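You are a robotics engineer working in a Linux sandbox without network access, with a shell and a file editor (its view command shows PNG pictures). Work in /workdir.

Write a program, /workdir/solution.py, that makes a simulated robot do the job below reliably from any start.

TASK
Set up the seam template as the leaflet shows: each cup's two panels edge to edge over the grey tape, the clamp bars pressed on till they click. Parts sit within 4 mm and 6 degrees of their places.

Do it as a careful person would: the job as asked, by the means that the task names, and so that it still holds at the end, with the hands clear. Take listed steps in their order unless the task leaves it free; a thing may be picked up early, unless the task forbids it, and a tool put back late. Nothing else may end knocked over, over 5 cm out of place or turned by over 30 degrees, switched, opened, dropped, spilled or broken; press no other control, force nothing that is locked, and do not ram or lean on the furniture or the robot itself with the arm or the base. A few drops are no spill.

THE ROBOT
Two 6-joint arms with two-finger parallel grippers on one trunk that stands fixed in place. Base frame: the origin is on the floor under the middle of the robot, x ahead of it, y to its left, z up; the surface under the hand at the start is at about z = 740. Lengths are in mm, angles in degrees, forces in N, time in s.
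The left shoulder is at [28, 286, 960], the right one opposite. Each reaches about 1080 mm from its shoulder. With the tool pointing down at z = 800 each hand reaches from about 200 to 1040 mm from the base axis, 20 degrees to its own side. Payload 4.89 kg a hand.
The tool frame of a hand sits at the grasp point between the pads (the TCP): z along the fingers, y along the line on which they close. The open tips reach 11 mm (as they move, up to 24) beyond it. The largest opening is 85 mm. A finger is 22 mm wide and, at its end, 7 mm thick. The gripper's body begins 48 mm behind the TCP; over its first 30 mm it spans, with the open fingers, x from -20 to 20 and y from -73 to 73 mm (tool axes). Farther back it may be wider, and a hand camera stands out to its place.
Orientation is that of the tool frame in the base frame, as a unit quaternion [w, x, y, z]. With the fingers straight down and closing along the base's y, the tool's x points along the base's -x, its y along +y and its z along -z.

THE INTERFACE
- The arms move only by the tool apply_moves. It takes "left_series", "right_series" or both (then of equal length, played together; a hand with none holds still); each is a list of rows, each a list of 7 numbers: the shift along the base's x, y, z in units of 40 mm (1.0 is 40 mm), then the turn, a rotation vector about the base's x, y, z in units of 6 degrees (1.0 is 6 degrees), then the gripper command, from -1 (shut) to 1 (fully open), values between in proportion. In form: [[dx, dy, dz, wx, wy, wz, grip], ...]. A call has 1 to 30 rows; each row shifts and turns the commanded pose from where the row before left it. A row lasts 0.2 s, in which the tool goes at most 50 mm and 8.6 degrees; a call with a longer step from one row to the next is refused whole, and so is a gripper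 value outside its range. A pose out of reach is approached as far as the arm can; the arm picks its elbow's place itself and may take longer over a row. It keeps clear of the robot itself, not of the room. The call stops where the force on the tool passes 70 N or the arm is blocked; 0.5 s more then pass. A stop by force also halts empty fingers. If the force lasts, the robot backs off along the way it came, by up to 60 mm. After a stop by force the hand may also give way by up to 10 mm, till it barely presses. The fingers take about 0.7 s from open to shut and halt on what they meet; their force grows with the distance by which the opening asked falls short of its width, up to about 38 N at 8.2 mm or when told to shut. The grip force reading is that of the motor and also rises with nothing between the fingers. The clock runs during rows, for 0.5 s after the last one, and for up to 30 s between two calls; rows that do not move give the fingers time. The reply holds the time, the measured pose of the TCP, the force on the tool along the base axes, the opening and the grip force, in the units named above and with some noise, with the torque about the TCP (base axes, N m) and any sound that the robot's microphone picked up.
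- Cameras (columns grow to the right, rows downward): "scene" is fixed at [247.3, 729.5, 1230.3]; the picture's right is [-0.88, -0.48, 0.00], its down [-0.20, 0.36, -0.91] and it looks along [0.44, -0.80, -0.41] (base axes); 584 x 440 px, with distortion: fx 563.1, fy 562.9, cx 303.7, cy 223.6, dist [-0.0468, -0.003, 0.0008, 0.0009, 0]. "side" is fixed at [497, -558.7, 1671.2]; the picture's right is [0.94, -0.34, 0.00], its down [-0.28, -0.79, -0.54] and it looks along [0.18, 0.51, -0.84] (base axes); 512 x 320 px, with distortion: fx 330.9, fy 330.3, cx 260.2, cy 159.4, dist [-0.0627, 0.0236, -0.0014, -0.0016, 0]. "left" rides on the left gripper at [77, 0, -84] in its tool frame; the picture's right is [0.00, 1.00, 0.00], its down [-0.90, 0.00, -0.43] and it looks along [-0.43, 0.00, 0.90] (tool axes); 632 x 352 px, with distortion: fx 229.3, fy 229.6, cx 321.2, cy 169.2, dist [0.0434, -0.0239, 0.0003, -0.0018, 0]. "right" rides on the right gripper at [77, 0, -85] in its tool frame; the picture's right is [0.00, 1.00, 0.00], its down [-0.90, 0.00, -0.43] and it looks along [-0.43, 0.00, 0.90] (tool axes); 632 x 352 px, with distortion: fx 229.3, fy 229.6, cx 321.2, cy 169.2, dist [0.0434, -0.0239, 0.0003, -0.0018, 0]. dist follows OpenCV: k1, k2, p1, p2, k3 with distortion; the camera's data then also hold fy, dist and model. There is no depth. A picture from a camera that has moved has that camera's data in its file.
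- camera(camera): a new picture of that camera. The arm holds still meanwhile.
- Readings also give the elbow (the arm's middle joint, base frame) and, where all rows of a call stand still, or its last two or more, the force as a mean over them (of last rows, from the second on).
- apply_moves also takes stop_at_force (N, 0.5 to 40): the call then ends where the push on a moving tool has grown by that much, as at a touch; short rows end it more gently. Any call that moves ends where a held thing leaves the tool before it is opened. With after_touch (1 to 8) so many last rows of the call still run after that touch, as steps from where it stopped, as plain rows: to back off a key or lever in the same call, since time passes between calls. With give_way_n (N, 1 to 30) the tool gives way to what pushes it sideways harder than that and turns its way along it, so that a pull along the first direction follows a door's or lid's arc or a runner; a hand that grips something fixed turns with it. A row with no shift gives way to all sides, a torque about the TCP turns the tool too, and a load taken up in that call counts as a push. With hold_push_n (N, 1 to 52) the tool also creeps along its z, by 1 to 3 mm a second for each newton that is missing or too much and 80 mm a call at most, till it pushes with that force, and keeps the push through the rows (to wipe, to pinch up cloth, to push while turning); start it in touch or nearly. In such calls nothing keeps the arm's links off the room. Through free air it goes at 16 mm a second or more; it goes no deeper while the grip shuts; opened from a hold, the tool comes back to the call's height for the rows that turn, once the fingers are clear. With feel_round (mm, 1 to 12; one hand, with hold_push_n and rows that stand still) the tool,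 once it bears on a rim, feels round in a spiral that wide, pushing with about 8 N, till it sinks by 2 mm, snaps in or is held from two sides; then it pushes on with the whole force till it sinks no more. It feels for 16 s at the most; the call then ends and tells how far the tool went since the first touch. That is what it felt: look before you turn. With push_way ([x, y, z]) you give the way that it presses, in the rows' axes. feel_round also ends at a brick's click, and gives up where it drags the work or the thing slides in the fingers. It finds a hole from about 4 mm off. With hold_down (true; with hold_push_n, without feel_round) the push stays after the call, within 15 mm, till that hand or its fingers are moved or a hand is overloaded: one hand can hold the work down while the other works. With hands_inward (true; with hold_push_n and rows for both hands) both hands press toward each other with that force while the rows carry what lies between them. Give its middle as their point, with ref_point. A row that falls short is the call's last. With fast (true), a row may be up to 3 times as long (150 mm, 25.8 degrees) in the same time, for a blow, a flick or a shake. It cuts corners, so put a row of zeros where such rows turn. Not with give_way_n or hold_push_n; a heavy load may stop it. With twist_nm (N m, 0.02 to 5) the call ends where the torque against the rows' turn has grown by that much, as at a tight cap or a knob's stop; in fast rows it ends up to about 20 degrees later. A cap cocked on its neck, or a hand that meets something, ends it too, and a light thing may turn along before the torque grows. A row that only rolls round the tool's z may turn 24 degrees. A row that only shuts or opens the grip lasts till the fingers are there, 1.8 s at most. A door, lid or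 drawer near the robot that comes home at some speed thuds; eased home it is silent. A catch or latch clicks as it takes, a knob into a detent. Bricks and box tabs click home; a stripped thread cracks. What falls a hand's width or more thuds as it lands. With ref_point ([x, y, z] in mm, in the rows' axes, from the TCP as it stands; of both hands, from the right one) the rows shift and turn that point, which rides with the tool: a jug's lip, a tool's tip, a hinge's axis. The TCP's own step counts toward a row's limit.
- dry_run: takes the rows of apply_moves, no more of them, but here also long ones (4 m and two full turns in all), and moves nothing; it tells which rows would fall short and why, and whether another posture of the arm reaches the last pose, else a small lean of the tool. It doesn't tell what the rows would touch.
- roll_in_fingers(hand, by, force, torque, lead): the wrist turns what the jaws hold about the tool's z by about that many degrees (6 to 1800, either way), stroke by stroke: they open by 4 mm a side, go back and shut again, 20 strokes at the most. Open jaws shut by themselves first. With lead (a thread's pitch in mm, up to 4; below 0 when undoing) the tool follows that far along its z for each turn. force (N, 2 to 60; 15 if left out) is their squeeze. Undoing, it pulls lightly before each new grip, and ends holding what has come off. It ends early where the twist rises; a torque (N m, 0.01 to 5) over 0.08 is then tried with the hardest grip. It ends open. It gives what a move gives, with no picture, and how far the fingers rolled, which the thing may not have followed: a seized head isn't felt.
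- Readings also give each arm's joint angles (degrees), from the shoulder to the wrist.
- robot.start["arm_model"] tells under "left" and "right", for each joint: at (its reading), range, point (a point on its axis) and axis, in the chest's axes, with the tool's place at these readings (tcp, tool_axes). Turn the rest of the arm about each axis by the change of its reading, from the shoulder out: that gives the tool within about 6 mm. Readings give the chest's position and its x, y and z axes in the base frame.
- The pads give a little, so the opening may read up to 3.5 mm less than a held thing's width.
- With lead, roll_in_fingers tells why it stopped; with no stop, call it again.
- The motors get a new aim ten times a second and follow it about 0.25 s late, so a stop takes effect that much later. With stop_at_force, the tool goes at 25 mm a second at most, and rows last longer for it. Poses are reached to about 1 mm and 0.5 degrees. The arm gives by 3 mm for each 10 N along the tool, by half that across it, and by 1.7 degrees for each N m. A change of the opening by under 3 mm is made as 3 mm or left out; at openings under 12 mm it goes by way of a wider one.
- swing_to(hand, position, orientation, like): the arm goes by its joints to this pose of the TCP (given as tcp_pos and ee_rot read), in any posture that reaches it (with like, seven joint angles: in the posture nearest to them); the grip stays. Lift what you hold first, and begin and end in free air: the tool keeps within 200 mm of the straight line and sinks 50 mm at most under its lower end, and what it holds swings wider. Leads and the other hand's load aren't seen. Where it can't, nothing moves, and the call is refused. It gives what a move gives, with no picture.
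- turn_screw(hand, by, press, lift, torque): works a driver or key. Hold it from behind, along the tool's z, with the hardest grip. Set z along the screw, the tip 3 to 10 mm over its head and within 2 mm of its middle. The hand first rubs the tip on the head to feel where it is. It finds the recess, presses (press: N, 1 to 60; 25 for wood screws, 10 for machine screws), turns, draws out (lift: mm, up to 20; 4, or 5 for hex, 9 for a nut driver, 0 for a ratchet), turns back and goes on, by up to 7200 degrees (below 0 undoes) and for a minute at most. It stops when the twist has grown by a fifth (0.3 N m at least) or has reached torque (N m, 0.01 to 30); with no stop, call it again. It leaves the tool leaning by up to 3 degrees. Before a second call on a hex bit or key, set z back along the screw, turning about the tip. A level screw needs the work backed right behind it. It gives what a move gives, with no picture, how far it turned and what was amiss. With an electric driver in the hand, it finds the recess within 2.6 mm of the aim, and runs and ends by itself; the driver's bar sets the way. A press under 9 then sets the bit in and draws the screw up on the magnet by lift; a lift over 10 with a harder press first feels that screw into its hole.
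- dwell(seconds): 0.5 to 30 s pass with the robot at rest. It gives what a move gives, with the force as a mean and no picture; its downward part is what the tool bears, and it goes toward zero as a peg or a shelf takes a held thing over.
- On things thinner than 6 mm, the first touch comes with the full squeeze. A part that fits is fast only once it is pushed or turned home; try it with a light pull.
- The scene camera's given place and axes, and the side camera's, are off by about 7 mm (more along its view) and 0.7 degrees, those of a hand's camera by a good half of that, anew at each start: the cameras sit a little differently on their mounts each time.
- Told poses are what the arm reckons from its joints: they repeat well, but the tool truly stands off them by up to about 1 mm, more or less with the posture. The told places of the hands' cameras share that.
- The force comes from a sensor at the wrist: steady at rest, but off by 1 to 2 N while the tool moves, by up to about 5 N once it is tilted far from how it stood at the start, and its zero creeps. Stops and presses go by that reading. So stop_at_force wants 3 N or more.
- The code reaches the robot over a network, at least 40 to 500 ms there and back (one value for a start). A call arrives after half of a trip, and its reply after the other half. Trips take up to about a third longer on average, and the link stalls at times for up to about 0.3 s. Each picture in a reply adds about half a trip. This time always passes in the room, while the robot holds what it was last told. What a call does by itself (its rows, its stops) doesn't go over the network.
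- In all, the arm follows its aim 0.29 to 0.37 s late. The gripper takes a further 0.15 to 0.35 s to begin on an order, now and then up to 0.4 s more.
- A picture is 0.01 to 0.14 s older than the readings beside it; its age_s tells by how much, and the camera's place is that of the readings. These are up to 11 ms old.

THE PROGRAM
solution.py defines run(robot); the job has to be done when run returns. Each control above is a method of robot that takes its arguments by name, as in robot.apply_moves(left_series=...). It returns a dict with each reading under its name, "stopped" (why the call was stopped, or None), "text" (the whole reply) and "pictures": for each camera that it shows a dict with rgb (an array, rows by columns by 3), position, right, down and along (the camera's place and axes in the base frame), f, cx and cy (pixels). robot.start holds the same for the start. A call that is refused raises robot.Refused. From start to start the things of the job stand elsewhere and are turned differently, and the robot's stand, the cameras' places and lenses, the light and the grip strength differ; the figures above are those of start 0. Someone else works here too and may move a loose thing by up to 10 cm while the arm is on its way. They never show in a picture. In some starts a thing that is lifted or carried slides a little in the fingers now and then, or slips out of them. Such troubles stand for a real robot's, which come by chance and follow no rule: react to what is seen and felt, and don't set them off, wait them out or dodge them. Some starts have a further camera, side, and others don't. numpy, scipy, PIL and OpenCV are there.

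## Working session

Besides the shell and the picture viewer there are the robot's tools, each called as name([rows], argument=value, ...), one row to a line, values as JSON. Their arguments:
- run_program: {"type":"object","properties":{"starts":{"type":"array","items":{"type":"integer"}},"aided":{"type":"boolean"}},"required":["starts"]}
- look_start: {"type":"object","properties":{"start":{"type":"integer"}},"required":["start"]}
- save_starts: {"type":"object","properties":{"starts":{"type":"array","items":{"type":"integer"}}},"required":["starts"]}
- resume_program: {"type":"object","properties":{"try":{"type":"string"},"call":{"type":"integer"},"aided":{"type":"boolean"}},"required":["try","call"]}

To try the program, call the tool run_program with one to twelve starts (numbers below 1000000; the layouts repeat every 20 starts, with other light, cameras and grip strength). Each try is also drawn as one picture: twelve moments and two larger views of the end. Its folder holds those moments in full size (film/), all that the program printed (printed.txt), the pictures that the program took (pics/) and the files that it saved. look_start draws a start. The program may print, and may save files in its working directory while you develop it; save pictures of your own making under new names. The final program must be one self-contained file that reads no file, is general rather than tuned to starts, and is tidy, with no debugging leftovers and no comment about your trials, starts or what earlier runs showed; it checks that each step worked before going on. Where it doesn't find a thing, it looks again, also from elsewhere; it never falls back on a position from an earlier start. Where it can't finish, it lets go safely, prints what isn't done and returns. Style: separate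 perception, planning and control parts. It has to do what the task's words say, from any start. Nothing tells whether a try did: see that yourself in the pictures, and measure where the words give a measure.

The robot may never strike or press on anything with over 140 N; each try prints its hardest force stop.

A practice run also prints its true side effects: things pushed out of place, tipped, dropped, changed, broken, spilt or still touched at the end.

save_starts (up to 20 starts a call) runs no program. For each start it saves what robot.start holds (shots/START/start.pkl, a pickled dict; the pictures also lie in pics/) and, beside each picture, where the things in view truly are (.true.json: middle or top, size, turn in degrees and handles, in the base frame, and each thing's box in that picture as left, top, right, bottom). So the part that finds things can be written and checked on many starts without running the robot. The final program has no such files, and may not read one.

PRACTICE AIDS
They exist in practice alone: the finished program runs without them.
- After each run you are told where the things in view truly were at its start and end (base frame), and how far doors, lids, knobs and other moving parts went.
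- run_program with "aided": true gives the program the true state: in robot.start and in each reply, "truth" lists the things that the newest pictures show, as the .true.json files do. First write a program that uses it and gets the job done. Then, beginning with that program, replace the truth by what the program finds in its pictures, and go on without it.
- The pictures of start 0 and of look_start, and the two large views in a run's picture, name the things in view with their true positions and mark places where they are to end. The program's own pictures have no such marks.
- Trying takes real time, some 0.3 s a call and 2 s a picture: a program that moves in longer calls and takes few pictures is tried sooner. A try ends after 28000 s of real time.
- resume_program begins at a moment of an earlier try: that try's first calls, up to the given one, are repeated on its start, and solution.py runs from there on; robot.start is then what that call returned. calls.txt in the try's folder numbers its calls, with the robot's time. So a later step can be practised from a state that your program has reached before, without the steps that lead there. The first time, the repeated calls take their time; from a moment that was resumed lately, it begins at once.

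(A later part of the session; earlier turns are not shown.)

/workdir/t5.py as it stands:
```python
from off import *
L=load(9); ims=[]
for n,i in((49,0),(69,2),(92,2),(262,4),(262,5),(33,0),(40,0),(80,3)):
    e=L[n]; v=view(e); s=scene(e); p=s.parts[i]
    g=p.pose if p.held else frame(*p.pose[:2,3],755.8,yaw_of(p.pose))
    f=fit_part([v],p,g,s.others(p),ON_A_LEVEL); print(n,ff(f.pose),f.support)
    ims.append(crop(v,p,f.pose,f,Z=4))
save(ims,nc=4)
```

```bash
cd /workdir && cat runs/009*/trace.txt | cut -c1-200 | sed -n 1,330p
```

```text
> calibrate left
  #1 3s r n6 g- [519.4, -420.3, 960.0] F [-0.8, -0.1, 0.8] gap 85.1  
  #2 5s l n6 g- [615.6, 101.7, 952.4] F [0.0, 0.2, 0.0] gap 85.1  
  #3 picture left
  #4 8s l n8 g- [766.6, 202.4, 912.6] F [-0.3, -0.3, 0.1] gap 85.1  
  #5 picture left
  #6 13s l n14 g- [784.9, 51.6, 841.7] F [-0.2, 0.4, -0.4] gap 85.1  
  #7 picture left
  #8 19s l n24 g- [785.0, 51.8, 841.9] F [-0.2, 0.2, -0.2] gap 85.1  
  #9 picture left
  #10 23s l n14 g- [784.9, 52.0, 832.1] F [-0.1, 0.0, -0.4] gap 85.1  
  #11 picture left
  #12 25s l n4 g- [787.9, 54.1, 799.0] F [0.0, 0.0, -0.1] gap 0.0  
  #13 29s l n22 g3.5 [787.6, 54.3, 779.8] F [-0.1, 0.2, 0.8] gap 0.0  stopped in row 17 (left hand): the force on the tool changed by as much as was asked; the commanded pose now l
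  #14 31s l n5 g- [786.7, 55.2, 798.5] F [-0.3, 0.5, -0.1] gap 0.0  
    mount [-1.5 -3.3  3.8] [ 0.07  0.49 -0.27] [785.7 -45.1 755.8 | 0.1 t0.0] err 0.33 [(np.float64(1.0), 648), (np.float64(0.99), 550), (np.float64(1.0), 444), (np.float64(0.99), 578), (np.float64(0.
    update 17.2s template [785.3 -45.2 755.8 | 0.1 t0.0]
      * 0 black wide panel None -> [794.8 197.3 755.8 | 0.3 t0.0] err [-0.4 -0.2  0.3] yaw 0.3 tilt 0
      * 4 pink wide panel None -> [639.7 246.9 755.8 | -0.1 t0.0] err [-0.3 -0.6  0.3] yaw -0.1 tilt 0
      * 5 pink slim panel None -> [779.1 -265.2 772.2 | -1.9 t3.6] err [-16.5  29.5  17.9] yaw -1.9 tilt 0
      * 6 clamp bar None -> [666.9 -157.5 739.8 | 90.2 t0.0] err [ 4.9 -7.5 -7.7] yaw 0.2 tilt 0
      * 7 clamp bar None -> [620.6 59.5 747.8 | 90.2 t0.0] err [ 0.6 -0.5  0.3] yaw 0.2 tilt 0
      * 8 clamp bar None -> [578.9 -151.5 747.8 | 90.2 t0.0] err [ 0.9 -1.5  0.3] yaw 0.2 tilt 0
      * 9 clamp bar None -> [662.8 59.6 747.8 | 89.9 t0.0] err [ 0.8 -0.4  0.3] yaw -0.1 tilt 0
      * 10 clamp bar None -> [541.2 101.6 739.8 | 86.0 t0.0] err [ 0.2 -0.4  0.3] yaw 0.0 tilt 0
    update 2.5s template [785.9 -45.1 755.8 | 0.1 t0.0]
      * 2 beige wide panel None -> [794.8 297.2 755.8 | 0.0 t0.0] err [-0.2 -0.3  0.3] yaw 0.0 tilt 0
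    update 0.7s template [785.6 -45.2 755.8 | 0.1 t0.0]
    update 0.7s template [785.5 -45.1 755.8 | 0.1 t0.0]
    update 0.4s template [785.9 -45.1 755.8 | 0.1 t0.0]
> calibrate right
  #15 56s l n10 g- [786.8, 55.3, 878.5] F [-0.1, 0.2, -0.4] gap 0.0  
  #16 60s l n14 g- [519.0, 420.4, 960.0] F [-0.3, 0.0, -0.3] gap 85.1  
  #17 62s r n9 g- [616.1, -194.9, 946.0] F [-0.2, -1.0, 0.3] gap 85.1  
  #18 picture right
  #19 66s r n8 g- [767.2, -296.1, 905.3] F [-0.8, -0.5, -0.2] gap 85.1  
  #20 picture right
  #21 70s r n13 g- [785.8, -144.3, 836.0] F [-0.5, -1.3, 0.6] gap 85.1  
  #22 picture right
  #23 76s r n23 g- [785.5, -144.5, 836.4] F [-0.7, -0.6, 0.9] gap 85.1  
  #24 picture right
  #25 80s r n13 g- [786.6, -145.4, 825.4] F [-0.1, -0.8, 1.0] gap 85.1  
  #26 picture right
  #27 82s r n4 g- [787.1, -144.8, 793.4] F [-0.5, -0.7, 0.6] gap 0.0  
  #28 86s r n21 g3.5 [787.6, -144.9, 779.8] F [-0.7, -0.6, 1.8] gap 0.0  stopped in row 12 (right hand): the force on the tool changed by as much as was asked; the commanded pose now 
  #29 88s r n5 g- [787.0, -144.2, 793.6] F [-0.4, -0.4, 0.5] gap 0.0  
    mount [ 0.3 -4.4 -0.6] [-0.67  0.17 -0.28] [784.4 -43.8 755.8 | 0.1 t0.0] err 0.33 [(np.float64(1.0), 654), (np.float64(1.0), 544), (np.float64(0.99), 560), (np.float64(1.0), 430), (np.float64(0.9
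    update 6.5s template [784.0 -44.0 755.8 | 0.0 t0.0]
      * 3 beige slim panel None -> [639.1 -342.9 755.8 | -0.2 t0.0] err [-1.   1.6  0.3] yaw -0.2 tilt 0
      * 5 pink slim panel [779.1 -265.2 772.2 | -1.9 t3.6] -> None 
      * 6 clamp bar [666.9 -157.5 739.8 | 90.2 t0.0] -> [665.6 -150.2 739.8 | 90.1 t0.0] err [ 3.6 -0.2 -7.7] yaw 0.1 tilt 0
      * 7 clamp bar [620.6 59.5 747.8 | 90.2 t0.0] -> [619.5 62.3 747.8 | 90.1 t0.0] err [-0.5  2.3  0.3] yaw 0.1 tilt 0
      * 8 clamp bar [578.9 -151.5 747.8 | 90.2 t0.0] -> [577.5 -149.0 747.8 | 90.2 t0.0] err [-0.5  1.   0.3] yaw 0.2 tilt 0
      * 9 clamp bar [662.8 59.6 747.8 | 89.9 t0.0] -> [661.7 62.4 747.8 | 89.9 t0.0] err [-0.3  2.4  0.3] yaw -0.1 tilt 0
      * 10 clamp bar [541.2 101.6 739.8 | 86.0 t0.0] -> [540.0 104.7 739.8 | 86.1 t0.0] err [-1.   2.7  0.3] yaw 0.1 tilt 0
      * 11 clamp bar None -> [609.7 -285.5 747.8 | 161.6 t0.0] err [-0.3  0.5  0.3] yaw -0.4 tilt 0
    update 3.3s template [784.2 -43.8 755.8 | 0.1 t0.0]
      * 1 black slim panel None -> [794.6 -393.5 755.8 | 0.1 t0.0] err [-0.4  1.   0.3] yaw 0.1 tilt 0
      * 5 pink slim panel None -> [794.0 -293.4 755.8 | -0.0 t0.0] err [-1.   1.1  0.3] yaw -0.0 tilt 0
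      * 6 clamp bar [665.6 -150.2 739.8 | 90.1 t0.0] -> [660.4 -146.1 739.8 | 90.1 t0.0] err [-1.6  3.9 -7.7] yaw 0.1 tilt 0
    update 0.2s template [784.6 -43.8 755.8 | 0.1 t0.0]
      * 6 clamp bar [660.4 -146.1 739.8 | 90.1 t0.0] -> [656.3 -140.8 739.8 | 90.5 t0.0] err [-5.7  9.2 -7.7] yaw 0.5 tilt 0
    update 1.0s template [784.4 -43.9 755.8 | 0.1 t0.0]
    update 0.2s template [784.5 -43.7 755.8 | 0.1 t0.0]
> fetch black wide panel [0.0 128.0 0.0 | 0.0 t0.0]
  #30 102s r n10 g- [786.1, -144.1, 874.0] F [-0.3, -1.0, 0.6] gap 0.0  
  #31 105s r n12 g- [519.7, -420.3, 960.3] F [-0.7, -0.3, 1.0] gap 85.1  
  #32 108s l n11 g- [772.8, 224.4, 820.2] F [-0.4, 0.1, -0.1] gap 71.3  
  #33 picture left
    update 0.1s template [785.6 -45.2 755.8 | -0.0 t0.0]
    locate black wide panel 1 [795.5 197.5 755.8 | 0.2 t0.0] on T [9.8 242.7 -0.0 | 0.2 t0.0] sup 1.00/111 err [ 0.4 -0.   0.3] yaw 0.2 tilt 0
  #34 111s l n4 g- [772.9, 224.8, 811.5] F [-0.3, 0.2, 0.0] gap 71.3  
  #35 113s l n8 g6.0 [773.7, 225.0, 779.4] F [-0.1, -0.2, -0.2] gap 71.3  
  #36 115s l n5 g3.5 [773.0, 224.7, 776.9] F [0.0, 0.0, -0.4] gap 71.3  
  #37 117s l n3 g- [773.0, 224.7, 777.0] F [0.1, 0.0, -0.2] gap 54.4  
  #38 120s l n7 g6.0 [773.1, 224.6, 802.1] F [0.0, 0.4, -0.7] gap 54.4  
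  #39 122s l n8 g- [763.8, 110.3, 803.3] F [-0.3, 0.4, -0.7] gap 54.4  
  #40 picture left
    held black wide panel ('change [ 1.9 -0.5 -0.7] [-0.4 -0.4  0.5]', 'err [ 1.5  0.1 -1.3] yaw 0.1 tilt 1')
    update 0.1s template [785.6 -45.2 755.8 | 0.1 t0.0]
  #41 124s l n4 g- [762.2, 110.3, 804.0] F [-0.1, 0.3, -0.6] gap 54.4  
> set_down
  #42 127s l n6 g6.0 [761.5, 111.1, 781.9] F [-0.2, 0.2, 0.0] gap 54.4  
  #43 128s l n2 g- [762.2, 110.0, 781.6] F [-0.3, 0.1, -0.2] gap 54.4  
  #44 129s l n2 g- [761.8, 111.0, 782.7] F [0.0, -0.1, -0.2] gap 54.4  
  #45 132s l n9 g3.5 [761.7, 111.1, 776.9] F [-0.1, 0.1, 0.2] gap 54.4  stopped in row 9 (left hand): the force on the tool changed by as much as was asked; the commanded pose now li
  #46 134s l n3 g- [761.7, 111.1, 776.9] F [0.0, 0.0, -0.2] gap 59.6  
> inspect black left
  #47 136s l n6 g- [761.9, 111.2, 800.4] F [-0.2, 0.0, -0.3] gap 59.6  
  #48 138s l n4 g- [785.1, 84.5, 821.1] F [-0.1, 0.0, -0.4] gap 85.1  
  #49 picture left
    update 0.6s template [785.6 -45.1 755.8 | 0.1 t0.0]
      * 0 black wide panel [785.4 82.8 755.8 | 0.1 t0.0] -> [783.8 85.2 750.4 | -0.3 t17.4] err [-0.7 -0.2  2.8] yaw -0.3 tilt 0
    locate black wide panel 1 [783.4 85.7 749.5 | -0.3 t23.6] on T [-1.8 130.9 -6.3 | -0.4 t23.6] sup 0.86/111 err [-1.4 -1.   4.6] yaw -0.3 tilt 0
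> fetch black wide panel [0.0 128.0 0.0 | 0.0 t0.0]
Trying again: there is no way to take the black wide panel to its place.
> recover
  #50 140s l n3 g- [785.0, 84.6, 821.2] F [-0.2, -0.1, -0.5] gap 85.1  
  #51 142s l n4 g- [784.9, 84.3, 866.0] F [-0.1, 0.0, -0.5] gap 85.1  
  #52 picture left
    update 0.2s template [785.5 -45.2 755.8 | 0.1 t0.0]
> fetch black wide panel [0.0 128.0 0.0 | 0.0 t0.0]
Trying again: there is no way to take the black wide panel to its place.
> recover
> fetch black wide panel [0.0 128.0 0.0 | 0.0 t0.0]
Trying again: there is no way to take the black wide panel to its place.
> recover
> fetch black wide panel [0.0 128.0 0.0 | 0.0 t0.0]
Trying again: there is no way to take the black wide panel to its place.
> recover
> fetch black wide panel [0.0 128.0 0.0 | 0.0 t0.0]
Trying again: there is no way to take the black wide panel to its place.
> recover
> fetch black wide panel [0.0 128.0 0.0 | 0.0 t0.0]
Trying again: there is no way to take the black wide panel to its place.
> recover
> fetch black wide panel [0.0 128.0 0.0 | 0.0 t0.0]
Trying again: there is no way to take the black wide panel to its place.
> recover
> fetch beige wide panel [0.0 -2.0 0.0 | 0.0 t0.0]
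  #53 146s l n9 g- [773.3, 324.7, 820.5] F [0.3, 0.0, -0.2] gap 71.3  
  #54 picture left
    update 0.1s template [785.2 -44.8 755.8 | -0.1 t0.0]
    locate beige wide panel 1 [794.7 297.7 755.8 | 0.1 t0.0] on T [9.0 342.5 0.0 | 0.2 t0.0] sup 1.00/109 err [-0.4  0.2  0.3] yaw 0.1 tilt 0
  #55 148s l n4 g- [773.0, 325.4, 811.4] F [-0.4, 0.1, 0.3] gap 71.3  
  #56 151s l n8 g6.0 [771.6, 324.1, 779.3] F [-0.1, -0.2, -0.1] gap 71.3  
  #57 152s l n2 g- [772.9, 324.7, 780.6] F [-0.2, -0.3, -0.2] gap 71.3  
  #58 154s l n6 g3.5 [772.3, 324.8, 775.6] F [-0.2, 0.1, -0.1] gap 71.3  
  #59 156s l n3 g- [772.3, 324.8, 775.7] F [-0.3, 0.0, 0.1] gap 54.4  
  #60 158s l n7 g6.0 [772.4, 324.6, 802.7] F [-0.1, -0.1, -0.9] gap 54.4  
  #61 163s l n17 g- [763.0, -19.0, 802.5] F [-0.5, 0.5, -0.2] gap 54.4  
  #62 picture left
    held beige wide panel ('change [-0.5  0.1 -0.1] [ 0.1 -0.9  0.8]', 'err [-1.9  0.4  0.4] yaw 0.6 tilt 1')
    update 0.6s template [785.4 -45.2 755.8 | 0.2 t0.0]
      * 0 black wide panel [783.6 86.1 749.5 | -0.5 t23.6] -> [782.3 85.0 755.6 | -1.1 t1.2] err [-1.2  1.5 -0.1] yaw -1.1 tilt 0
  #63 166s l n4 g- [763.8, -20.0, 802.5] F [-0.2, 0.3, -0.3] gap 54.4  
> set_down
  #64 168s l n6 g6.0 [765.1, -19.6, 780.5] F [0.0, 0.0, 0.1] gap 54.4  
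  #65 170s l n9 g3.5 [765.0, -19.5, 776.5] F [0.4, -0.2, 0.8] gap 54.4  stopped in row 9 (left hand): the force on the tool changed by as much as was asked; the commanded pose now li
  #66 172s l n3 g- [765.0, -19.5, 776.5] F [-0.1, 0.0, 0.0] gap 59.6  
> inspect beige left
  #67 174s l n6 g- [765.0, -19.3, 800.8] F [0.0, -0.2, -0.7] gap 59.6  
  #68 176s l n4 g- [785.3, -45.4, 820.6] F [0.0, 0.3, -0.2] gap 85.1  
  #69 picture left
    update 0.2s template [785.4 -45.2 755.8 | 0.1 t0.0]
    locate beige wide panel 1 [786.7 -46.9 756.2 | -0.3 t2.3] on T [1.3 -1.6 0.4 | -0.4 t2.3] sup 0.99/109 err [-0.1 -0.5  1.7] yaw -0.3 tilt 0
> fetch beige slim panel [0.0 -14.0 0.0 | 0.0 t0.0]
  #70 180s l n10 g- [785.2, -45.5, 901.0] F [-0.1, 0.2, -0.5] gap 85.1  
  #71 184s l n15 g- [520.3, 420.7, 959.5] F [-0.2, -0.4, -0.5] gap 85.1  
  #72 186s r n8 g- [651.2, -363.1, 823.4] F [-1.2, -1.6, 0.5] gap 57.2  
  #73 picture right
    update 0.7s template [783.7 -43.6 755.8 | 0.1 t0.0]
      * 0 black wide panel [782.3 84.9 755.6 | -1.1 t1.2] -> [780.7 86.6 755.6 | -1.1 t1.2] err [-2.8  3.1 -0.1] yaw -1.1 tilt 0
      * 2 beige wide panel [786.7 -46.9 756.2 | -0.3 t2.3] -> [785.0 -45.2 756.2 | -0.3 t2.3] err [-1.8  1.2  1.7] yaw -0.3 tilt 0
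    locate beige slim panel 1 [638.9 -343.2 755.8 | 0.0 t0.0] on T [-145.3 -299.4 -0.0 | -0.1 t0.0] sup 1.00/103 err [-1.1  1.3  0.3] yaw 0.0 tilt 0
  #74 189s r n4 g- [651.4, -363.2, 813.0] F [0.0, -1.7, 1.2] gap 57.2  
  #75 192s r n8 g6.0 [650.7, -363.9, 782.8] F [-1.3, -1.1, 0.4] gap 57.2  
  #76 194s r n6 g3.5 [650.6, -364.0, 777.9] F [-0.3, -0.3, 1.1] gap 57.2  
  #77 196s r n3 g- [650.6, -364.0, 778.0] F [-0.2, -0.5, 1.4] gap 41.2  
  #78 198s r n7 g6.0 [650.6, -364.0, 804.5] F [-0.6, -1.0, 0.5] gap 41.2  
  #79 202s r n16 g- [795.5, -78.3, 804.3] F [-1.4, -1.1, 0.9] gap 41.2  
  #80 picture right
    held beige slim panel ('change [-0.2  1.2 -0.1] [ 0.3 -1.   0.3]', 'err [-1.2  1.  -1.3] yaw -0.6 tilt 3')
    update 0.5s template [784.9 -43.9 755.8 | 0.0 t0.0]
      * 2 beige wide panel [785.0 -45.2 756.2 | -0.3 t2.3] -> [780.3 -48.2 764.9 | 0.4 t4.6] err [-6.9 -1.6  7.3] yaw 0.4 tilt 0
  #81 205s r n4 g- [797.7, -79.8, 805.6] F [-0.4, -1.0, 0.7] gap 41.2  
> set_down
  #82 207s r n6 g6.0 [797.2, -78.9, 781.6] F [-0.4, -1.4, 0.9] gap 41.2  
  #83 209s r n2 g- [797.9, -79.7, 781.7] F [-0.3, -0.6, 0.5] gap 41.2  
  #84 210s r n2 g- [796.3, -79.5, 782.4] F [-0.7, -0.3, 0.3] gap 41.2  
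  #85 211s r n2 g- [798.1, -79.6, 781.6] F [-0.8, -0.9, 0.8] gap 41.2  
  #86 214s r n8 g3.5 [797.7, -79.5, 778.5] F [-0.4, -1.2, 1.8] gap 41.2  stopped in row 7 (right hand): the force on the tool changed by as much as was asked; the commanded pose now l
  #87 216s r n3 g- [797.7, -79.5, 778.6] F [-0.6, -1.1, 0.9] gap 46.1  
> inspect beige right
  #88 218s r n6 g- [797.5, -79.3, 803.4] F [0.1, -0.4, 0.2] gap 46.1  
  #89 219s r n4 g- [785.2, -43.8, 820.8] F [-0.9, -1.2, 0.7] gap 85.1  
  #90 picture right
    update 0.2s template [784.9 -43.9 755.8 | 0.1 t0.0]
      * 2 beige wide panel [780.3 -48.2 764.9 | 0.4 t4.6] -> [778.9 -45.8 764.7 | -0.3 t4.6] err [-8.   0.8  7.2] yaw -0.3 tilt 0
    locate beige wide panel 1 [778.2 -45.9 767.4 | -0.4 t5.5] on T [-6.7 -2.0 11.6 | -0.5 t5.5] sup 0.98/109 err [-8.6  0.7  9.7] yaw -0.4 tilt 0
    locate beige slim panel 1 [785.6 -58.0 755.8 | 0.4 t0.0] on T [0.7 -14.1 -0.0 | 0.3 t0.0] sup 1.00/103 err [-0.3  0.5  0.3] yaw 0.4 tilt 0
> fetch beige wide panel [0.0 -2.0 0.0 | 0.0 t0.0]
  #91 222s r n4 g- [759.3, -13.4, 831.2] F [-0.3, -0.8, 0.5] gap 71.3  
  #92 picture right
    update 1.6s template [784.8 -44.0 755.8 | 0.0 t0.0]
      * 0 black wide panel [781.9 86.3 755.6 | -1.1 t1.2] -> [784.7 87.3 752.7 | -0.8 t1.0] err [ 1.   3.8 -2.9] yaw -0.8 tilt 0
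      * 2 beige wide panel [778.2 -45.9 767.4 | -0.4 t5.5] -> [783.0 -44.2 761.6 | -1.3 t3.7] err [-3.2  2.2  6.5] yaw -1.3 tilt 0
    locate beige wide panel 1 [783.0 -44.2 761.6 | -1.3 t3.7] on T [-1.8 -0.2 5.8 | -1.3 t3.7] sup 0.98/109 err [-3.2  2.3  6.6] yaw -1.3 tilt 0
  #93 226s r n5 g- [759.3, 31.4, 857.2] F [0.0, -1.5, 0.2] gap 71.3  
  #94 picture right
    locate beige wide panel 2 [786.2 -45.8 755.8 | -0.2 t0.0] on T [1.4 -1.8 -0.0 | -0.2 t0.0] sup 0.81/200 err [-0.7  0.7  0.3] yaw -0.2 tilt 0
  #95 228s r n5 g- [759.7, -13.5, 831.2] F [-0.4, -0.8, 0.3] gap 71.3  
  #96 230s r n4 g- [763.8, -18.2, 821.1] F [-0.8, -0.7, 0.6] gap 71.3  
  #97 picture right
    update 0.2s template [784.8 -44.2 755.8 | 0.0 t0.0]
    locate beige wide panel 1 [784.0 -45.0 759.5 | -0.9 t2.8] on T [-0.8 -0.9 3.7 | -0.9 t2.8] sup 0.99/109 err [-2.5  1.4  4.6] yaw -0.9 tilt 0
  #98 233s r n5 g- [763.4, 26.7, 850.2] F [-1.0, -0.8, 0.3] gap 71.3  
  #99 picture right
    locate beige wide panel 2 [786.4 -45.8 755.8 | -0.3 t0.0] on T [1.6 -1.6 0.0 | -0.4 t0.0] sup 0.77/198 err [-0.5  0.7  0.3] yaw -0.3 tilt 0
  #100 236s r n5 g- [763.9, -18.5, 821.5] F [-0.7, -1.3, 1.1] gap 71.3  
  #101 237s r n4 g- [765.0, -18.5, 810.7] F [-0.2, -1.2, 0.7] gap 71.3  
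  #102 240s r n8 g6.0 [764.2, -18.7, 779.3] F [-0.7, -1.1, 1.2] gap 71.3  
  #103 241s r n2 g- [764.2, -18.7, 780.6] F [-0.7, -1.3, 0.5] gap 71.3  
  #104 242s r n2 g- [765.1, -18.1, 779.5] F [-0.4, -1.3, 0.5] gap 71.3  
  #105 244s r n2 g- [764.3, -18.5, 779.8] F [-0.7, -0.5, 0.2] gap 71.3  
  #106 246s r n6 g3.5 [764.3, -18.3, 776.3] F [-0.1, -0.8, 2.9] gap 71.3  
  #107 249s r n3 g- [764.1, -18.3, 776.2] F [-0.3, -1.2, 0.5] gap 54.7  
  #108 251s r n7 g6.0 [763.9, -18.3, 801.8] F [-0.6, -1.7, 0.6] gap 54.7  
  #109 253s r n4 g- [763.2, -18.9, 803.1] F [0.1, -1.1, 0.1] gap 54.7  
  #110 picture right
    held beige wide panel ('change [0.1 2.1 0.8] [ 0.4 -0.3  1.2]', 'err [-2.3  1.7  0. ] yaw -0.0 tilt 1')
    update 0.1s template [784.8 -43.8 755.8 | 0.0 t0.0]
  #111 255s r n4 g- [763.4, -19.7, 802.8] F [-0.1, -0.9, 0.6] gap 54.7  
> set_down
  #112 257s r n6 g6.0 [763.2, -19.6, 779.5] F [-0.4, -1.0, 0.5] gap 54.7  
  #113 259s r n9 g3.5 [763.3, -20.0, 776.4] F [0.0, -0.9, 1.7] gap 54.7  stopped in row 7 (right hand): the force on the tool changed by as much as was asked; the commanded pose now l
  #114 261s r n3 g- [763.2, -20.0, 776.4] F [-0.1, -0.7, 0.9] gap 59.6  
> inspect beige right
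  #115 263s r n6 g- [763.0, -20.0, 800.5] F [-0.5, -1.4, 0.2] gap 59.6  
  #116 265s r n4 g- [784.6, -43.6, 821.0] F [-0.7, -0.1, 0.6] gap 85.1  
  #117 picture right
    update 0.1s template [784.8 -44.1 755.8 | 0.0 t0.0]
    locate beige wide panel 1 [785.7 -46.0 757.4 | -0.6 t3.5] on T [0.9 -2.0 1.6 | -0.6 t3.5] sup 0.94/109 err [-0.9  1.3  3.3] yaw -0.6 tilt 0
    locate beige slim panel 1 [785.8 -58.1 755.8 | 0.6 t0.0] on T [1.0 -14.0 -0.0 | 0.6 t0.0] sup 1.00/103 err [0.  0.4 0.3] yaw 0.6 tilt 0
> fetch beige wide panel [0.0 -2.0 0.0 | 0.0 t0.0]
  #118 268s r n4 g- [766.7, -22.2, 824.2] F [0.2, -1.0, 0.2] gap 71.3  
  #119 picture right
    update 0.2s template [784.7 -43.9 755.8 | 0.1 t0.0]
    locate beige wide panel 1 [784.1 -45.5 759.6 | -0.9 t3.6] on T [-0.6 -1.6 3.8 | -1.0 t3.6] sup 0.97/109 err [-2.3  1.9  5.2] yaw -0.9 tilt 0
  #120 270s r n5 g- [767.0, 23.7, 856.5] F [-0.4, -0.9, 0.5] gap 71.3  
  #121 picture right
    locate beige wide panel 2 [786.4 -46.2 755.8 | -0.4 t0.0] on T [1.7 -2.3 -0.0 | -0.5 t0.0] sup 0.80/198 err [-0.4  1.3  0.3] yaw -0.4 tilt 0
  #122 273s r n5 g- [767.2, -22.7, 824.8] F [-0.3, -0.9, 1.0] gap 71.3  
  #123 274s r n4 g- [764.2, -18.9, 810.4] F [-0.4, -1.1, 0.7] gap 71.3  
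  #124 277s r n8 g6.0 [764.4, -18.9, 779.6] F [-0.3, -0.9, 1.3] gap 71.3  
  #125 279s r n5 g3.5 [764.4, -18.6, 776.2] F [0.1, -0.2, 3.0] gap 71.6  
  #126 281s r n3 g- [764.2, -18.3, 776.1] F [-1.3, -0.1, 3.7] gap 54.7  
  #127 283s r n7 g6.0 [763.9, -18.4, 801.6] F [-0.7, -0.6, 0.5] gap 54.7  
  #128 285s r n4 g- [763.0, -19.4, 802.6] F [0.0, -0.1, 0.6] gap 54.7  
  #129 picture right
    held beige wide panel ('change [-0.5  2.6  1.9] [0.5 0.3 1. ]', 'err [-2.9  1.7  0.8] yaw 0.0 tilt 3')
    update 0.1s template [784.7 -43.8 755.8 | 0.0 t0.0]
Trying again: something is in the way of the beige wide panel.
> recover
  #130 287s r n4 g- [763.9, -18.5, 802.7] F [-0.4, 0.2, 0.4] gap 54.7  
  #131 290s r n6 g6.0 [764.5, -18.4, 780.5] F [0.0, -0.7, 0.8] gap 54.7  
  #132 292s r n16 g3.5 [764.7, -18.4, 776.1] F [-0.5, -1.3, 0.9] gap 54.7  stopped in row 8 (right hand): the force on the tool changed by as much as was asked; the commanded pose now l
  #133 294s r n3 g- [764.7, -18.4, 776.1] F [-0.6, -0.9, 0.8] gap 59.6  
  #134 296s r n3 g- [764.7, -18.4, 776.1] F [-0.5, -0.7, 0.7] gap 64.8  
  #135 298s r n5 g- [764.9, -18.4, 799.5] F [-0.4, -1.0, 0.7] gap 64.8  
  #136 300s r n5 g- [764.9, -18.0, 866.1] F [-0.1, -0.6, 0.3] gap 85.1  
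  #137 picture right
    update 1.2s template [784.7 -43.9 755.8 | 0.0 t0.0]
> push_seam_shut beige 0.0
  #138 304s r n6 g- [793.4, -109.8, 805.2] F [-0.5, -0.6, 1.2] gap 0.0  
  #139 306s r n5 g6.0 [793.8, -109.8, 785.8] F [-0.6, -0.5, 1.4] gap 0.0  
  #140 308s r n6 g3.5 [793.9, -110.0, 781.8] F [-0.3, -1.2, 1.1] gap 0.0  
  #141 312s r n15 g6.0 [792.6, -90.3, 781.9] F [-0.7, -1.3, 0.5] gap 0.0  
  #142 313s r n2 g- [792.0, -89.3, 781.9] F [-0.7, -1.3, 0.9] gap 0.0  
  #143 314s r n2 g- [791.8, -90.6, 781.0] F [-0.5, -0.7, 0.7] gap 0.0  
  #144 316s r n2 g- [792.0, -89.5, 781.7] F [-0.3, -0.8, 0.4] gap 0.0  
  #145 318s r n6 g- [793.7, -110.1, 781.7] F [0.2, -0.6, 1.0] gap 0.0  
> inspect beige right
  #146 320s r n6 g- [793.5, -109.9, 805.8] F [-0.3, -0.6, 0.5] gap 0.0  
  #147 322s r n5 g- [785.0, -43.8, 820.6] F [0.3, -0.8, 0.5] gap 85.1  
  #148 picture right
    update 0.1s template [784.7 -43.8 755.8 | 0.1 t0.0]
      * 2 beige wide panel [784.7 -43.0 755.8 | 0.0 t0.0] -> [788.7 -42.0 755.8 | 0.3 t0.0] err [-0.5  1.5  0.3] yaw 0.3 tilt 0
    locate beige wide panel 1 [788.7 -42.0 755.8 | 0.3 t0.0] on T [4.0 1.7 -0.0 | 0.3 t0.0] sup 1.00/63 err [-0.5  1.5  0.3] yaw 0.3 tilt 0
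    locate beige slim panel 1 [786.4 -41.8 755.8 | 0.6 t0.0] on T [1.7 2.0 -0.0 | 0.5 t0.0] sup 0.91/55 err [-0.4  0.7  0.3] yaw 0.6 tilt 0
> fetch beige wide panel [0.0 -2.0 0.0 | 0.0 t0.0]
Trying again: there is no way to take the beige wide panel to its place.
> recover
  #149 324s r n3 g- [785.1, -44.0, 820.8] F [0.2, -1.2, 0.7] gap 85.1  
  #150 326s r n5 g- [784.7, -44.0, 866.6] F [-0.3, -0.6, 0.2] gap 85.1  
  #151 picture right
    update 0.2s template [784.8 -44.0 755.8 | 0.1 t0.0]
> fetch beige wide panel [0.0 -2.0 0.0 | 0.0 t0.0]
Trying again: there is no way to take the beige wide panel to its place.
> recover
> fetch beige wide panel [0.0 -2.0 0.0 | 0.0 t0.0]
Trying again: there is no way to take the beige wide panel to its place.
> recover
> fetch pink wide panel [0.0 -132.0 0.0 | 0.0 t0.0]
  #152 329s r n7 g- [784.9, -43.9, 910.3] F [-0.3, -0.3, 0.6] gap 85.1  
  #153 333s r n14 g- [519.7, -420.1, 959.9] F [0.1, -0.7, 0.7] gap 85.1  
  #154 335s l n8 g- [618.4, 273.8, 821.0] F [-0.1, 0.1, -0.2] gap 71.3  
  #155 picture left
    update 0.1s template [785.6 -44.6 755.8 | 0.2 t0.0]
      * 9 clamp bar [661.7 62.4 747.8 | 89.9 t0.0] -> [663.0 59.2 747.8 | 89.9 t0.0] err [ 1.  -0.8  0.3] yaw -0.1 tilt 0
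    locate pink wide panel 1 [639.4 247.7 755.8 | 0.2 t0.0] on T [-145.0 292.9 0.0 | -0.0 t0.0] sup 1.00/109 err [-0.6  0.2  0.3] yaw 0.2 tilt 0
  #156 338s l n4 g- [609.0, 275.3, 811.0] F [0.1, 0.1, 0.1] gap 71.3  
  #157 340s l n8 g6.0 [609.7, 274.8, 779.7] F [-0.2, 0.1, 0.0] gap 71.3  
  #158 342s l n5 g3.5 [609.8, 274.7, 776.0] F [-0.2, 0.1, 0.1] gap 71.3  
  #159 344s l n3 g- [609.6, 274.7, 775.2] F [-0.4, 0.2, -0.1] gap 54.4  
  #160 347s l n7 g6.0 [609.1, 274.8, 802.6] F [0.0, 0.1, -0.7] gap 54.4  
  #161 352s l n21 g- [757.0, -150.3, 803.0] F [-0.4, 0.1, -0.7] gap 54.4  
  #162 picture left
    held pink wide panel ('change [-1.   0.1  1.1] [ 0.1 -1.4  0.7]', 'err [-1.4  0.6 -0.3] yaw 0.0 tilt 0')
    update 0.2s template [785.1 -44.8 755.8 | 0.1 t0.0]
  #163 354s l n4 g- [757.2, -149.4, 803.0] F [-0.2, -0.2, -0.2] gap 54.4  
> set_down
  #164 356s l n6 g6.0 [756.9, -149.6, 779.4] F [-0.1, 0.0, -0.1] gap 54.4  
  #165 358s l n8 g3.5 [757.2, -149.7, 776.5] F [0.0, 0.1, 0.4] gap 54.4  stopped in row 7 (left hand): the force on the tool changed by as much as was asked; the commanded pose now li
  #166 360s l n3 g- [757.2, -149.6, 776.4] F [-0.1, 0.3, 0.3] gap 59.6  
> inspect pink left
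  #167 362s l n6 g- [756.9, -149.6, 801.0] F [0.0, -0.1, -0.6] gap 59.6  
  #168 364s l n4 g- [772.3, -163.0, 812.6] F [-0.3, 0.3, -0.4] gap 85.1  
  #169 picture left
    update 0.1s template [785.1 -44.8 755.8 | 0.2 t0.0]
    locate pink wide panel 1 [785.7 -176.5 757.9 | -0.4 t2.2] on T [0.2 -131.7 2.1 | -0.5 t2.2] sup 0.99/109 err [-1.1 -0.1  3. ] yaw -0.4 tilt 0
> fetch pink slim panel [0.0 -144.0 0.0 | 0.0 t0.0]
  #170 367s l n10 g- [771.1, -162.2, 834.7] F [-0.4, 0.0, -0.5] gap 85.1  
  #171 371s l n18 g- [520.3, 420.3, 960.5] F [-0.3, -0.1, 0.0] gap 85.1  
  #172 375s r n11 g- [806.3, -313.6, 822.6] F [0.1, -1.5, 0.7] gap 57.2  
  #173 picture right
    update 1.1s template [784.4 -43.5 755.8 | 0.1 t0.0]
      * 1 black slim panel [794.6 -393.5 755.8 | 0.1 t0.0] -> [795.5 -394.4 754.1 | 0.1 t1.2] err [ 0.6  0.  -1.8] yaw 0.1 tilt 0
      * 4 pink wide panel [785.7 -176.5 757.9 | -0.4 t2.2] -> [785.8 -183.6 764.2 | 4.9 t5.8] err [-3.4 -7.2  7.7] yaw 4.9 tilt 0
    locate pink slim panel 1 [794.3 -293.1 755.8 | 0.0 t0.0] on T [9.5 -249.6 0.0 | -0.0 t0.0] sup 1.00/103 err [-0.7  1.4  0.3] yaw 0.0 tilt 0
Trying again: there is no way to take the pink slim panel to its place.
> recover
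  #174 378s r n3 g- [806.2, -313.7, 822.8] F [0.1, -1.3, 0.9] gap 62.5  
  #175 380s r n4 g- [806.1, -313.9, 866.6] F [-0.3, -0.3, 0.2] gap 85.1  
  #176 picture right
    update 0.2s template [784.3 -43.9 755.8 | 0.1 t0.0]
> fetch pink wide panel [0.0 -132.0 0.0 | 0.0 t0.0]
  #177 383s r n7 g- [767.3, -155.3, 829.5] F [-0.6, -1.1, 0.6] gap 71.3  
  #178 picture right
    update 0.7s template [784.5 -43.6 755.8 | 0.1 t0.0]
```

View /workdir/runs/009_start0/film.png

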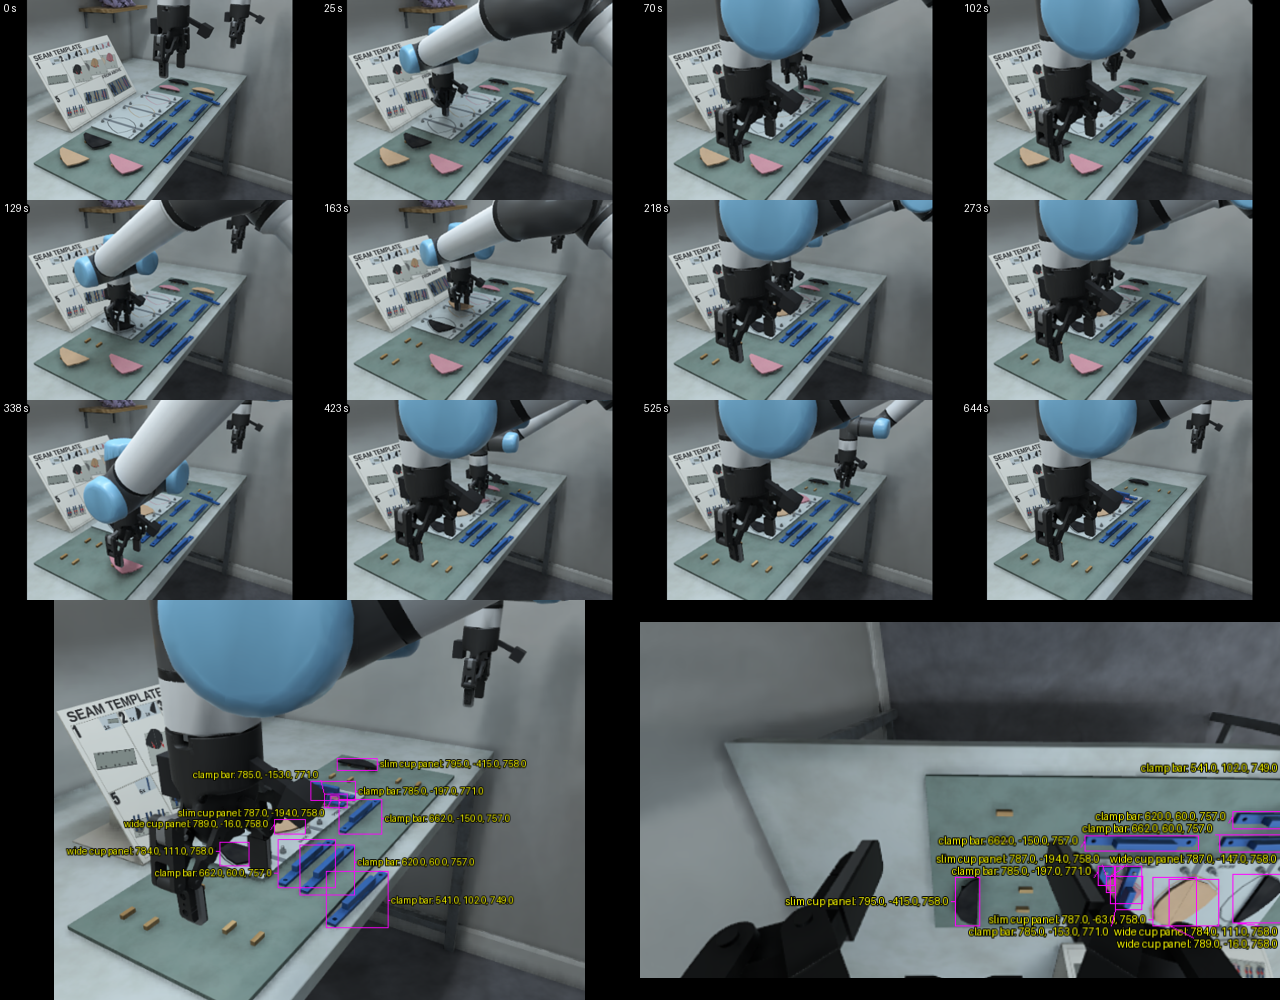

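```bash
cd /workdir && cat runs/009*/trace.txt | cut -c1-180 | sed -n '/push_seam_shut pink/,$p' | grep -v "^  #.* [lr] n" | head -80; python t5.py
```

```text
> push_seam_shut pink 0.0
> inspect pink right
  #262 picture right
    update 0.2s template [784.6 -43.6 755.8 | 0.1 t0.0]
    locate pink wide panel 1 [786.5 -173.2 755.8 | -0.1 t0.0] on T [1.7 -129.6 -0.0 | -0.2 t0.0] sup 1.00/63 err [-0.4  1.3  0.3] yaw -0.1 tilt 0
    locate pink slim panel 1 [786.3 -172.9 755.8 | -0.1 t0.0] on T [1.5 -129.3 -0.0 | -0.2 t0.0] sup 0.93/56 err [-0.8  0.6  0.3] yaw -0.1 tilt 0
> clamp pink [0.0 -108.0 5.0 | 0.0 t0.0]
> fetch clamp bar [0.0 -108.0 5.0 | 0.0 t0.0]
  #264 picture right
    update 0.5s template [783.7 -43.4 755.8 | 0.1 t0.0]
      * 6 clamp bar [659.7 -143.9 739.8 | 90.2 t0.0] -> [661.9 -148.0 747.8 | 90.0 t0.0] err [-0.1  2.   0.3] yaw 0.0 tilt 0
    locate clamp bar 1 [609.6 -284.9 747.8 | 161.6 t0.0] on T [-174.4 -241.2 -8.0 | 161.6 t0.0] sup 0.81/144 err [-0.4  1.1  0.3] yaw -0.4 tilt 0
  #271 picture right
    held clamp bar ('change [-0.7 -1.2  0.4] [-0.  -0.3 -0.1]', 'err [-0.5  1.   0.4] yaw -0.1 tilt 0')
    update 0.2s template [784.5 -43.5 755.8 | 0.1 t0.0]
  #274 picture right
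    held clamp bar ('change [0.  0.  0.1] [0.  0.  0.1]', 'err [-0.9  1.5 -0.4] yaw -0.0 tilt 0')
    update 0.5s template [784.5 -43.4 755.8 | 0.1 t0.0]
> clamp pink [0.0 -152.0 5.0 | 0.0 t0.0]
> fetch clamp bar [0.0 -152.0 5.0 | 0.0 t0.0]
  #281 picture right
    update 0.2s template [783.9 -42.6 755.8 | 0.2 t0.0]
    locate clamp bar 1 [577.5 -148.6 747.8 | 90.0 t0.0] on T [-206.8 -105.3 -8.0 | 89.8 t0.0] sup 1.00/144 err [-0.5  1.4  0.3] yaw -0.0 tilt 0
  #283 picture right
    update 0.2s template [784.7 -43.8 755.8 | -0.1 t0.0]
    locate clamp bar 1 [577.7 -148.9 747.8 | 89.9 t0.0] on T [-206.7 -105.5 -8.0 | 90.0 t0.0] sup 0.82/144 err [-0.3  1.1  0.3] yaw -0.1 tilt 0
  #290 picture right
    held clamp bar ('change [-1.   1.2  0. ] [-0.  -0.5 -0. ]', 'err [-1.1  1.1 -0.5] yaw -0.1 tilt 0')
    update 0.2s template [784.4 -43.5 755.8 | 0.1 t0.0]
  #293 picture right
    held clamp bar ('change [-0.  -0.   0.4] [ 0.   0.2 -0. ]', 'err [-0.7  1.5 -0.2] yaw 0.4 tilt 1')
    update 0.2s template [784.6 -43.3 755.8 | 0.1 t0.0]
  #300 picture right
    held clamp bar ('change [-0.   0.   0.1] [-0.   0.1 -0. ]', 'err [-0.7  1.5  0.5] yaw 0.4 tilt 1')
    update 0.1s template [784.6 -43.3 755.8 | 0.1 t0.0]
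> inspect black
  #311 picture left
    update 0.6s template [785.9 -45.4 755.8 | 0.1 t0.0]
      * 0 black wide panel [783.3 90.3 752.7 | -1.3 t1.0] -> [784.1 85.0 750.5 | -0.1 t17.9] err [-0.5 -0.6  3.2] yaw -0.1 tilt 0
      * 2 beige wide panel [788.6 -41.6 755.8 | 0.4 t0.0] -> [789.9 -43.7 755.8 | 0.4 t0.0] err [ 0.7 -0.2  0.3] yaw 0.4 tilt 0
      * 3 beige slim panel [786.3 -41.3 755.8 | 0.6 t0.0] -> [787.7 -43.4 755.8 | 0.7 t0.0] err [ 0.9 -0.9  0.3] yaw 0.7 tilt 0
      * 4 pink wide panel [786.6 -172.9 755.8 | -0.1 t0.0] -> [788.0 -175.1 755.8 | -0.0 t0.0] err [ 1.  -0.6  0.3] yaw -0.0 tilt 0
      * 5 pink slim panel [786.3 -172.6 755.8 | -0.1 t0.0] -> [787.7 -174.7 755.8 | -0.1 t0.0] err [ 0.7 -1.2  0.3] yaw -0.1 tilt 0
      * 8 clamp bar [784.9 -195.3 760.8 | 0.1 t0.0] -> [786.3 -197.4 760.8 | 0.1 t0.0] err [ 1.3 -0.4 -0.7] yaw 0.1 tilt 0
      * 11 clamp bar [784.8 -151.3 760.8 | -179.9 t0.0] -> [786.2 -153.4 760.8 | -179.9 t0.0] err [ 1.2 -0.4 -0.7] yaw 0.1 tilt 0
    locate black wide panel 1 [783.6 85.3 750.0 | -0.1 t22.7] on T [-2.0 130.8 -5.8 | -0.3 t22.7] sup 0.87/111 err [-1.1 -1.2  4.7] yaw -0.1 tilt 0
> inspect beige
  #315 picture right
    update 0.5s template [784.8 -43.7 755.8 | 0.1 t0.0]
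      * 0 black wide panel [783.6 85.3 750.0 | -0.1 t22.7] -> [782.8 87.5 754.0 | -1.2 t1.2] err [-0.7  4.  -1.7] yaw -1.2 tilt 0
      * 2 beige wide panel [789.9 -43.7 755.8 | 0.4 t0.0] -> [788.8 -42.0 755.8 | 0.3 t0.0] err [-0.3  1.5  0.3] yaw 0.3 tilt 0
      * 3 beige slim panel [787.7 -43.4 755.8 | 0.7 t0.0] -> [786.6 -41.7 755.8 | 0.6 t0.0] err [-0.2  0.8  0.3] yaw 0.6 tilt 0
      * 4 pink wide panel [788.0 -175.1 755.8 | -0.0 t0.0] -> [786.7 -173.3 755.8 | -0.1 t0.0] err [-0.2  1.2  0.3] yaw -0.1 tilt 0
      * 5 pink slim panel [787.7 -174.7 755.8 | -0.1 t0.0] -> [786.5 -173.0 755.8 | -0.1 t0.0] err [-0.5  0.5  0.3] yaw -0.1 tilt 0
      * 8 clamp bar [786.3 -197.4 760.8 | 0.1 t0.0] -> [785.0 -195.7 760.8 | 0.1 t0.0] err [ 0.   1.3 -0.7] yaw 0.1 tilt 0
      * 11 clamp bar [786.2 -153.4 760.8 | -179.9 t0.0] -> [785.0 -151.7 760.8 | -179.9 t0.0] err [-0.   1.3 -0.7] yaw 0.1 tilt 0
    locate beige wide panel 1 [788.8 -42.2 755.8 | 0.4 t0.0] on T [4.0 1.5 -0.0 | 0.3 t0.0] sup 1.00/61 err [-0.3  1.3  0.3] yaw 0.4 tilt 0
    locate beige slim panel 1 [786.5 -41.9 755.8 | 0.4 t0.0] on T [1.6 1.8 -0.0 | 0.3 t0.0] sup 0.93/56 err [-0.4  0.6  0.3] yaw 0.4 tilt 0
> inspect pink
  #317 picture right
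    update 0.1s template [784.8 -43.6 755.8 | 0.0 t0.0]
    locate pink wide panel 1 [786.6 -173.4 755.8 | -0.1 t0.0] on T [1.7 -129.8 -0.0 | -0.1 t0.0] sup 0.91/44 err [-0.4  1.1  0.3] yaw -0.1 tilt 0
    locate pink slim panel 1 [785.0 -175.6 755.8 | -6.3 t0.0] on T [0.2 -131.9 -0.0 | -6.3 t0.0] sup 0.18/60 err [-4.2 -1.9  0.3] yaw -6.3 tilt 0
Not done: laying the black panels, laying the beige panels, a bar on the black cup, a bar on the black cup, a bar on the beige cup, a bar on the beige cup.
FINAL [('black', [-1.9, 1.2, -1.3], [10.5, -480.8, 0.1]), ('beige', [4.0, 1.5, 0.3], [1.6, 1.8, 0.3]), ('pink', [1.7, 0.2, -0.1], [1.5, 0.7, -0.2])]
49 [784.2 83.8 755.8 | -0.2 t0.0] 0.7477477477477478
69 [787.1 -47.0 755.8 | -0.3 t0.0] 0.8899082568807339
92 [778.9 -45.7 755.8 | -0.4 t0.0] 0.5137614678899083
262 [786.5 -173.2 755.8 | -0.1 t0.0] 1.0
262 [786.3 -172.9 755.8 | -0.1 t0.0] 0.9272727272727272
33 [795.5 197.5 755.8 | 0.2 t0.0] 1.0
40 [786.9 82.7 782.1 | 0.1 t0.1] 0.9361702127659575
80 [784.0 -56.5 782.3 | 0.5 t0.3] 0.7674418604651163
```

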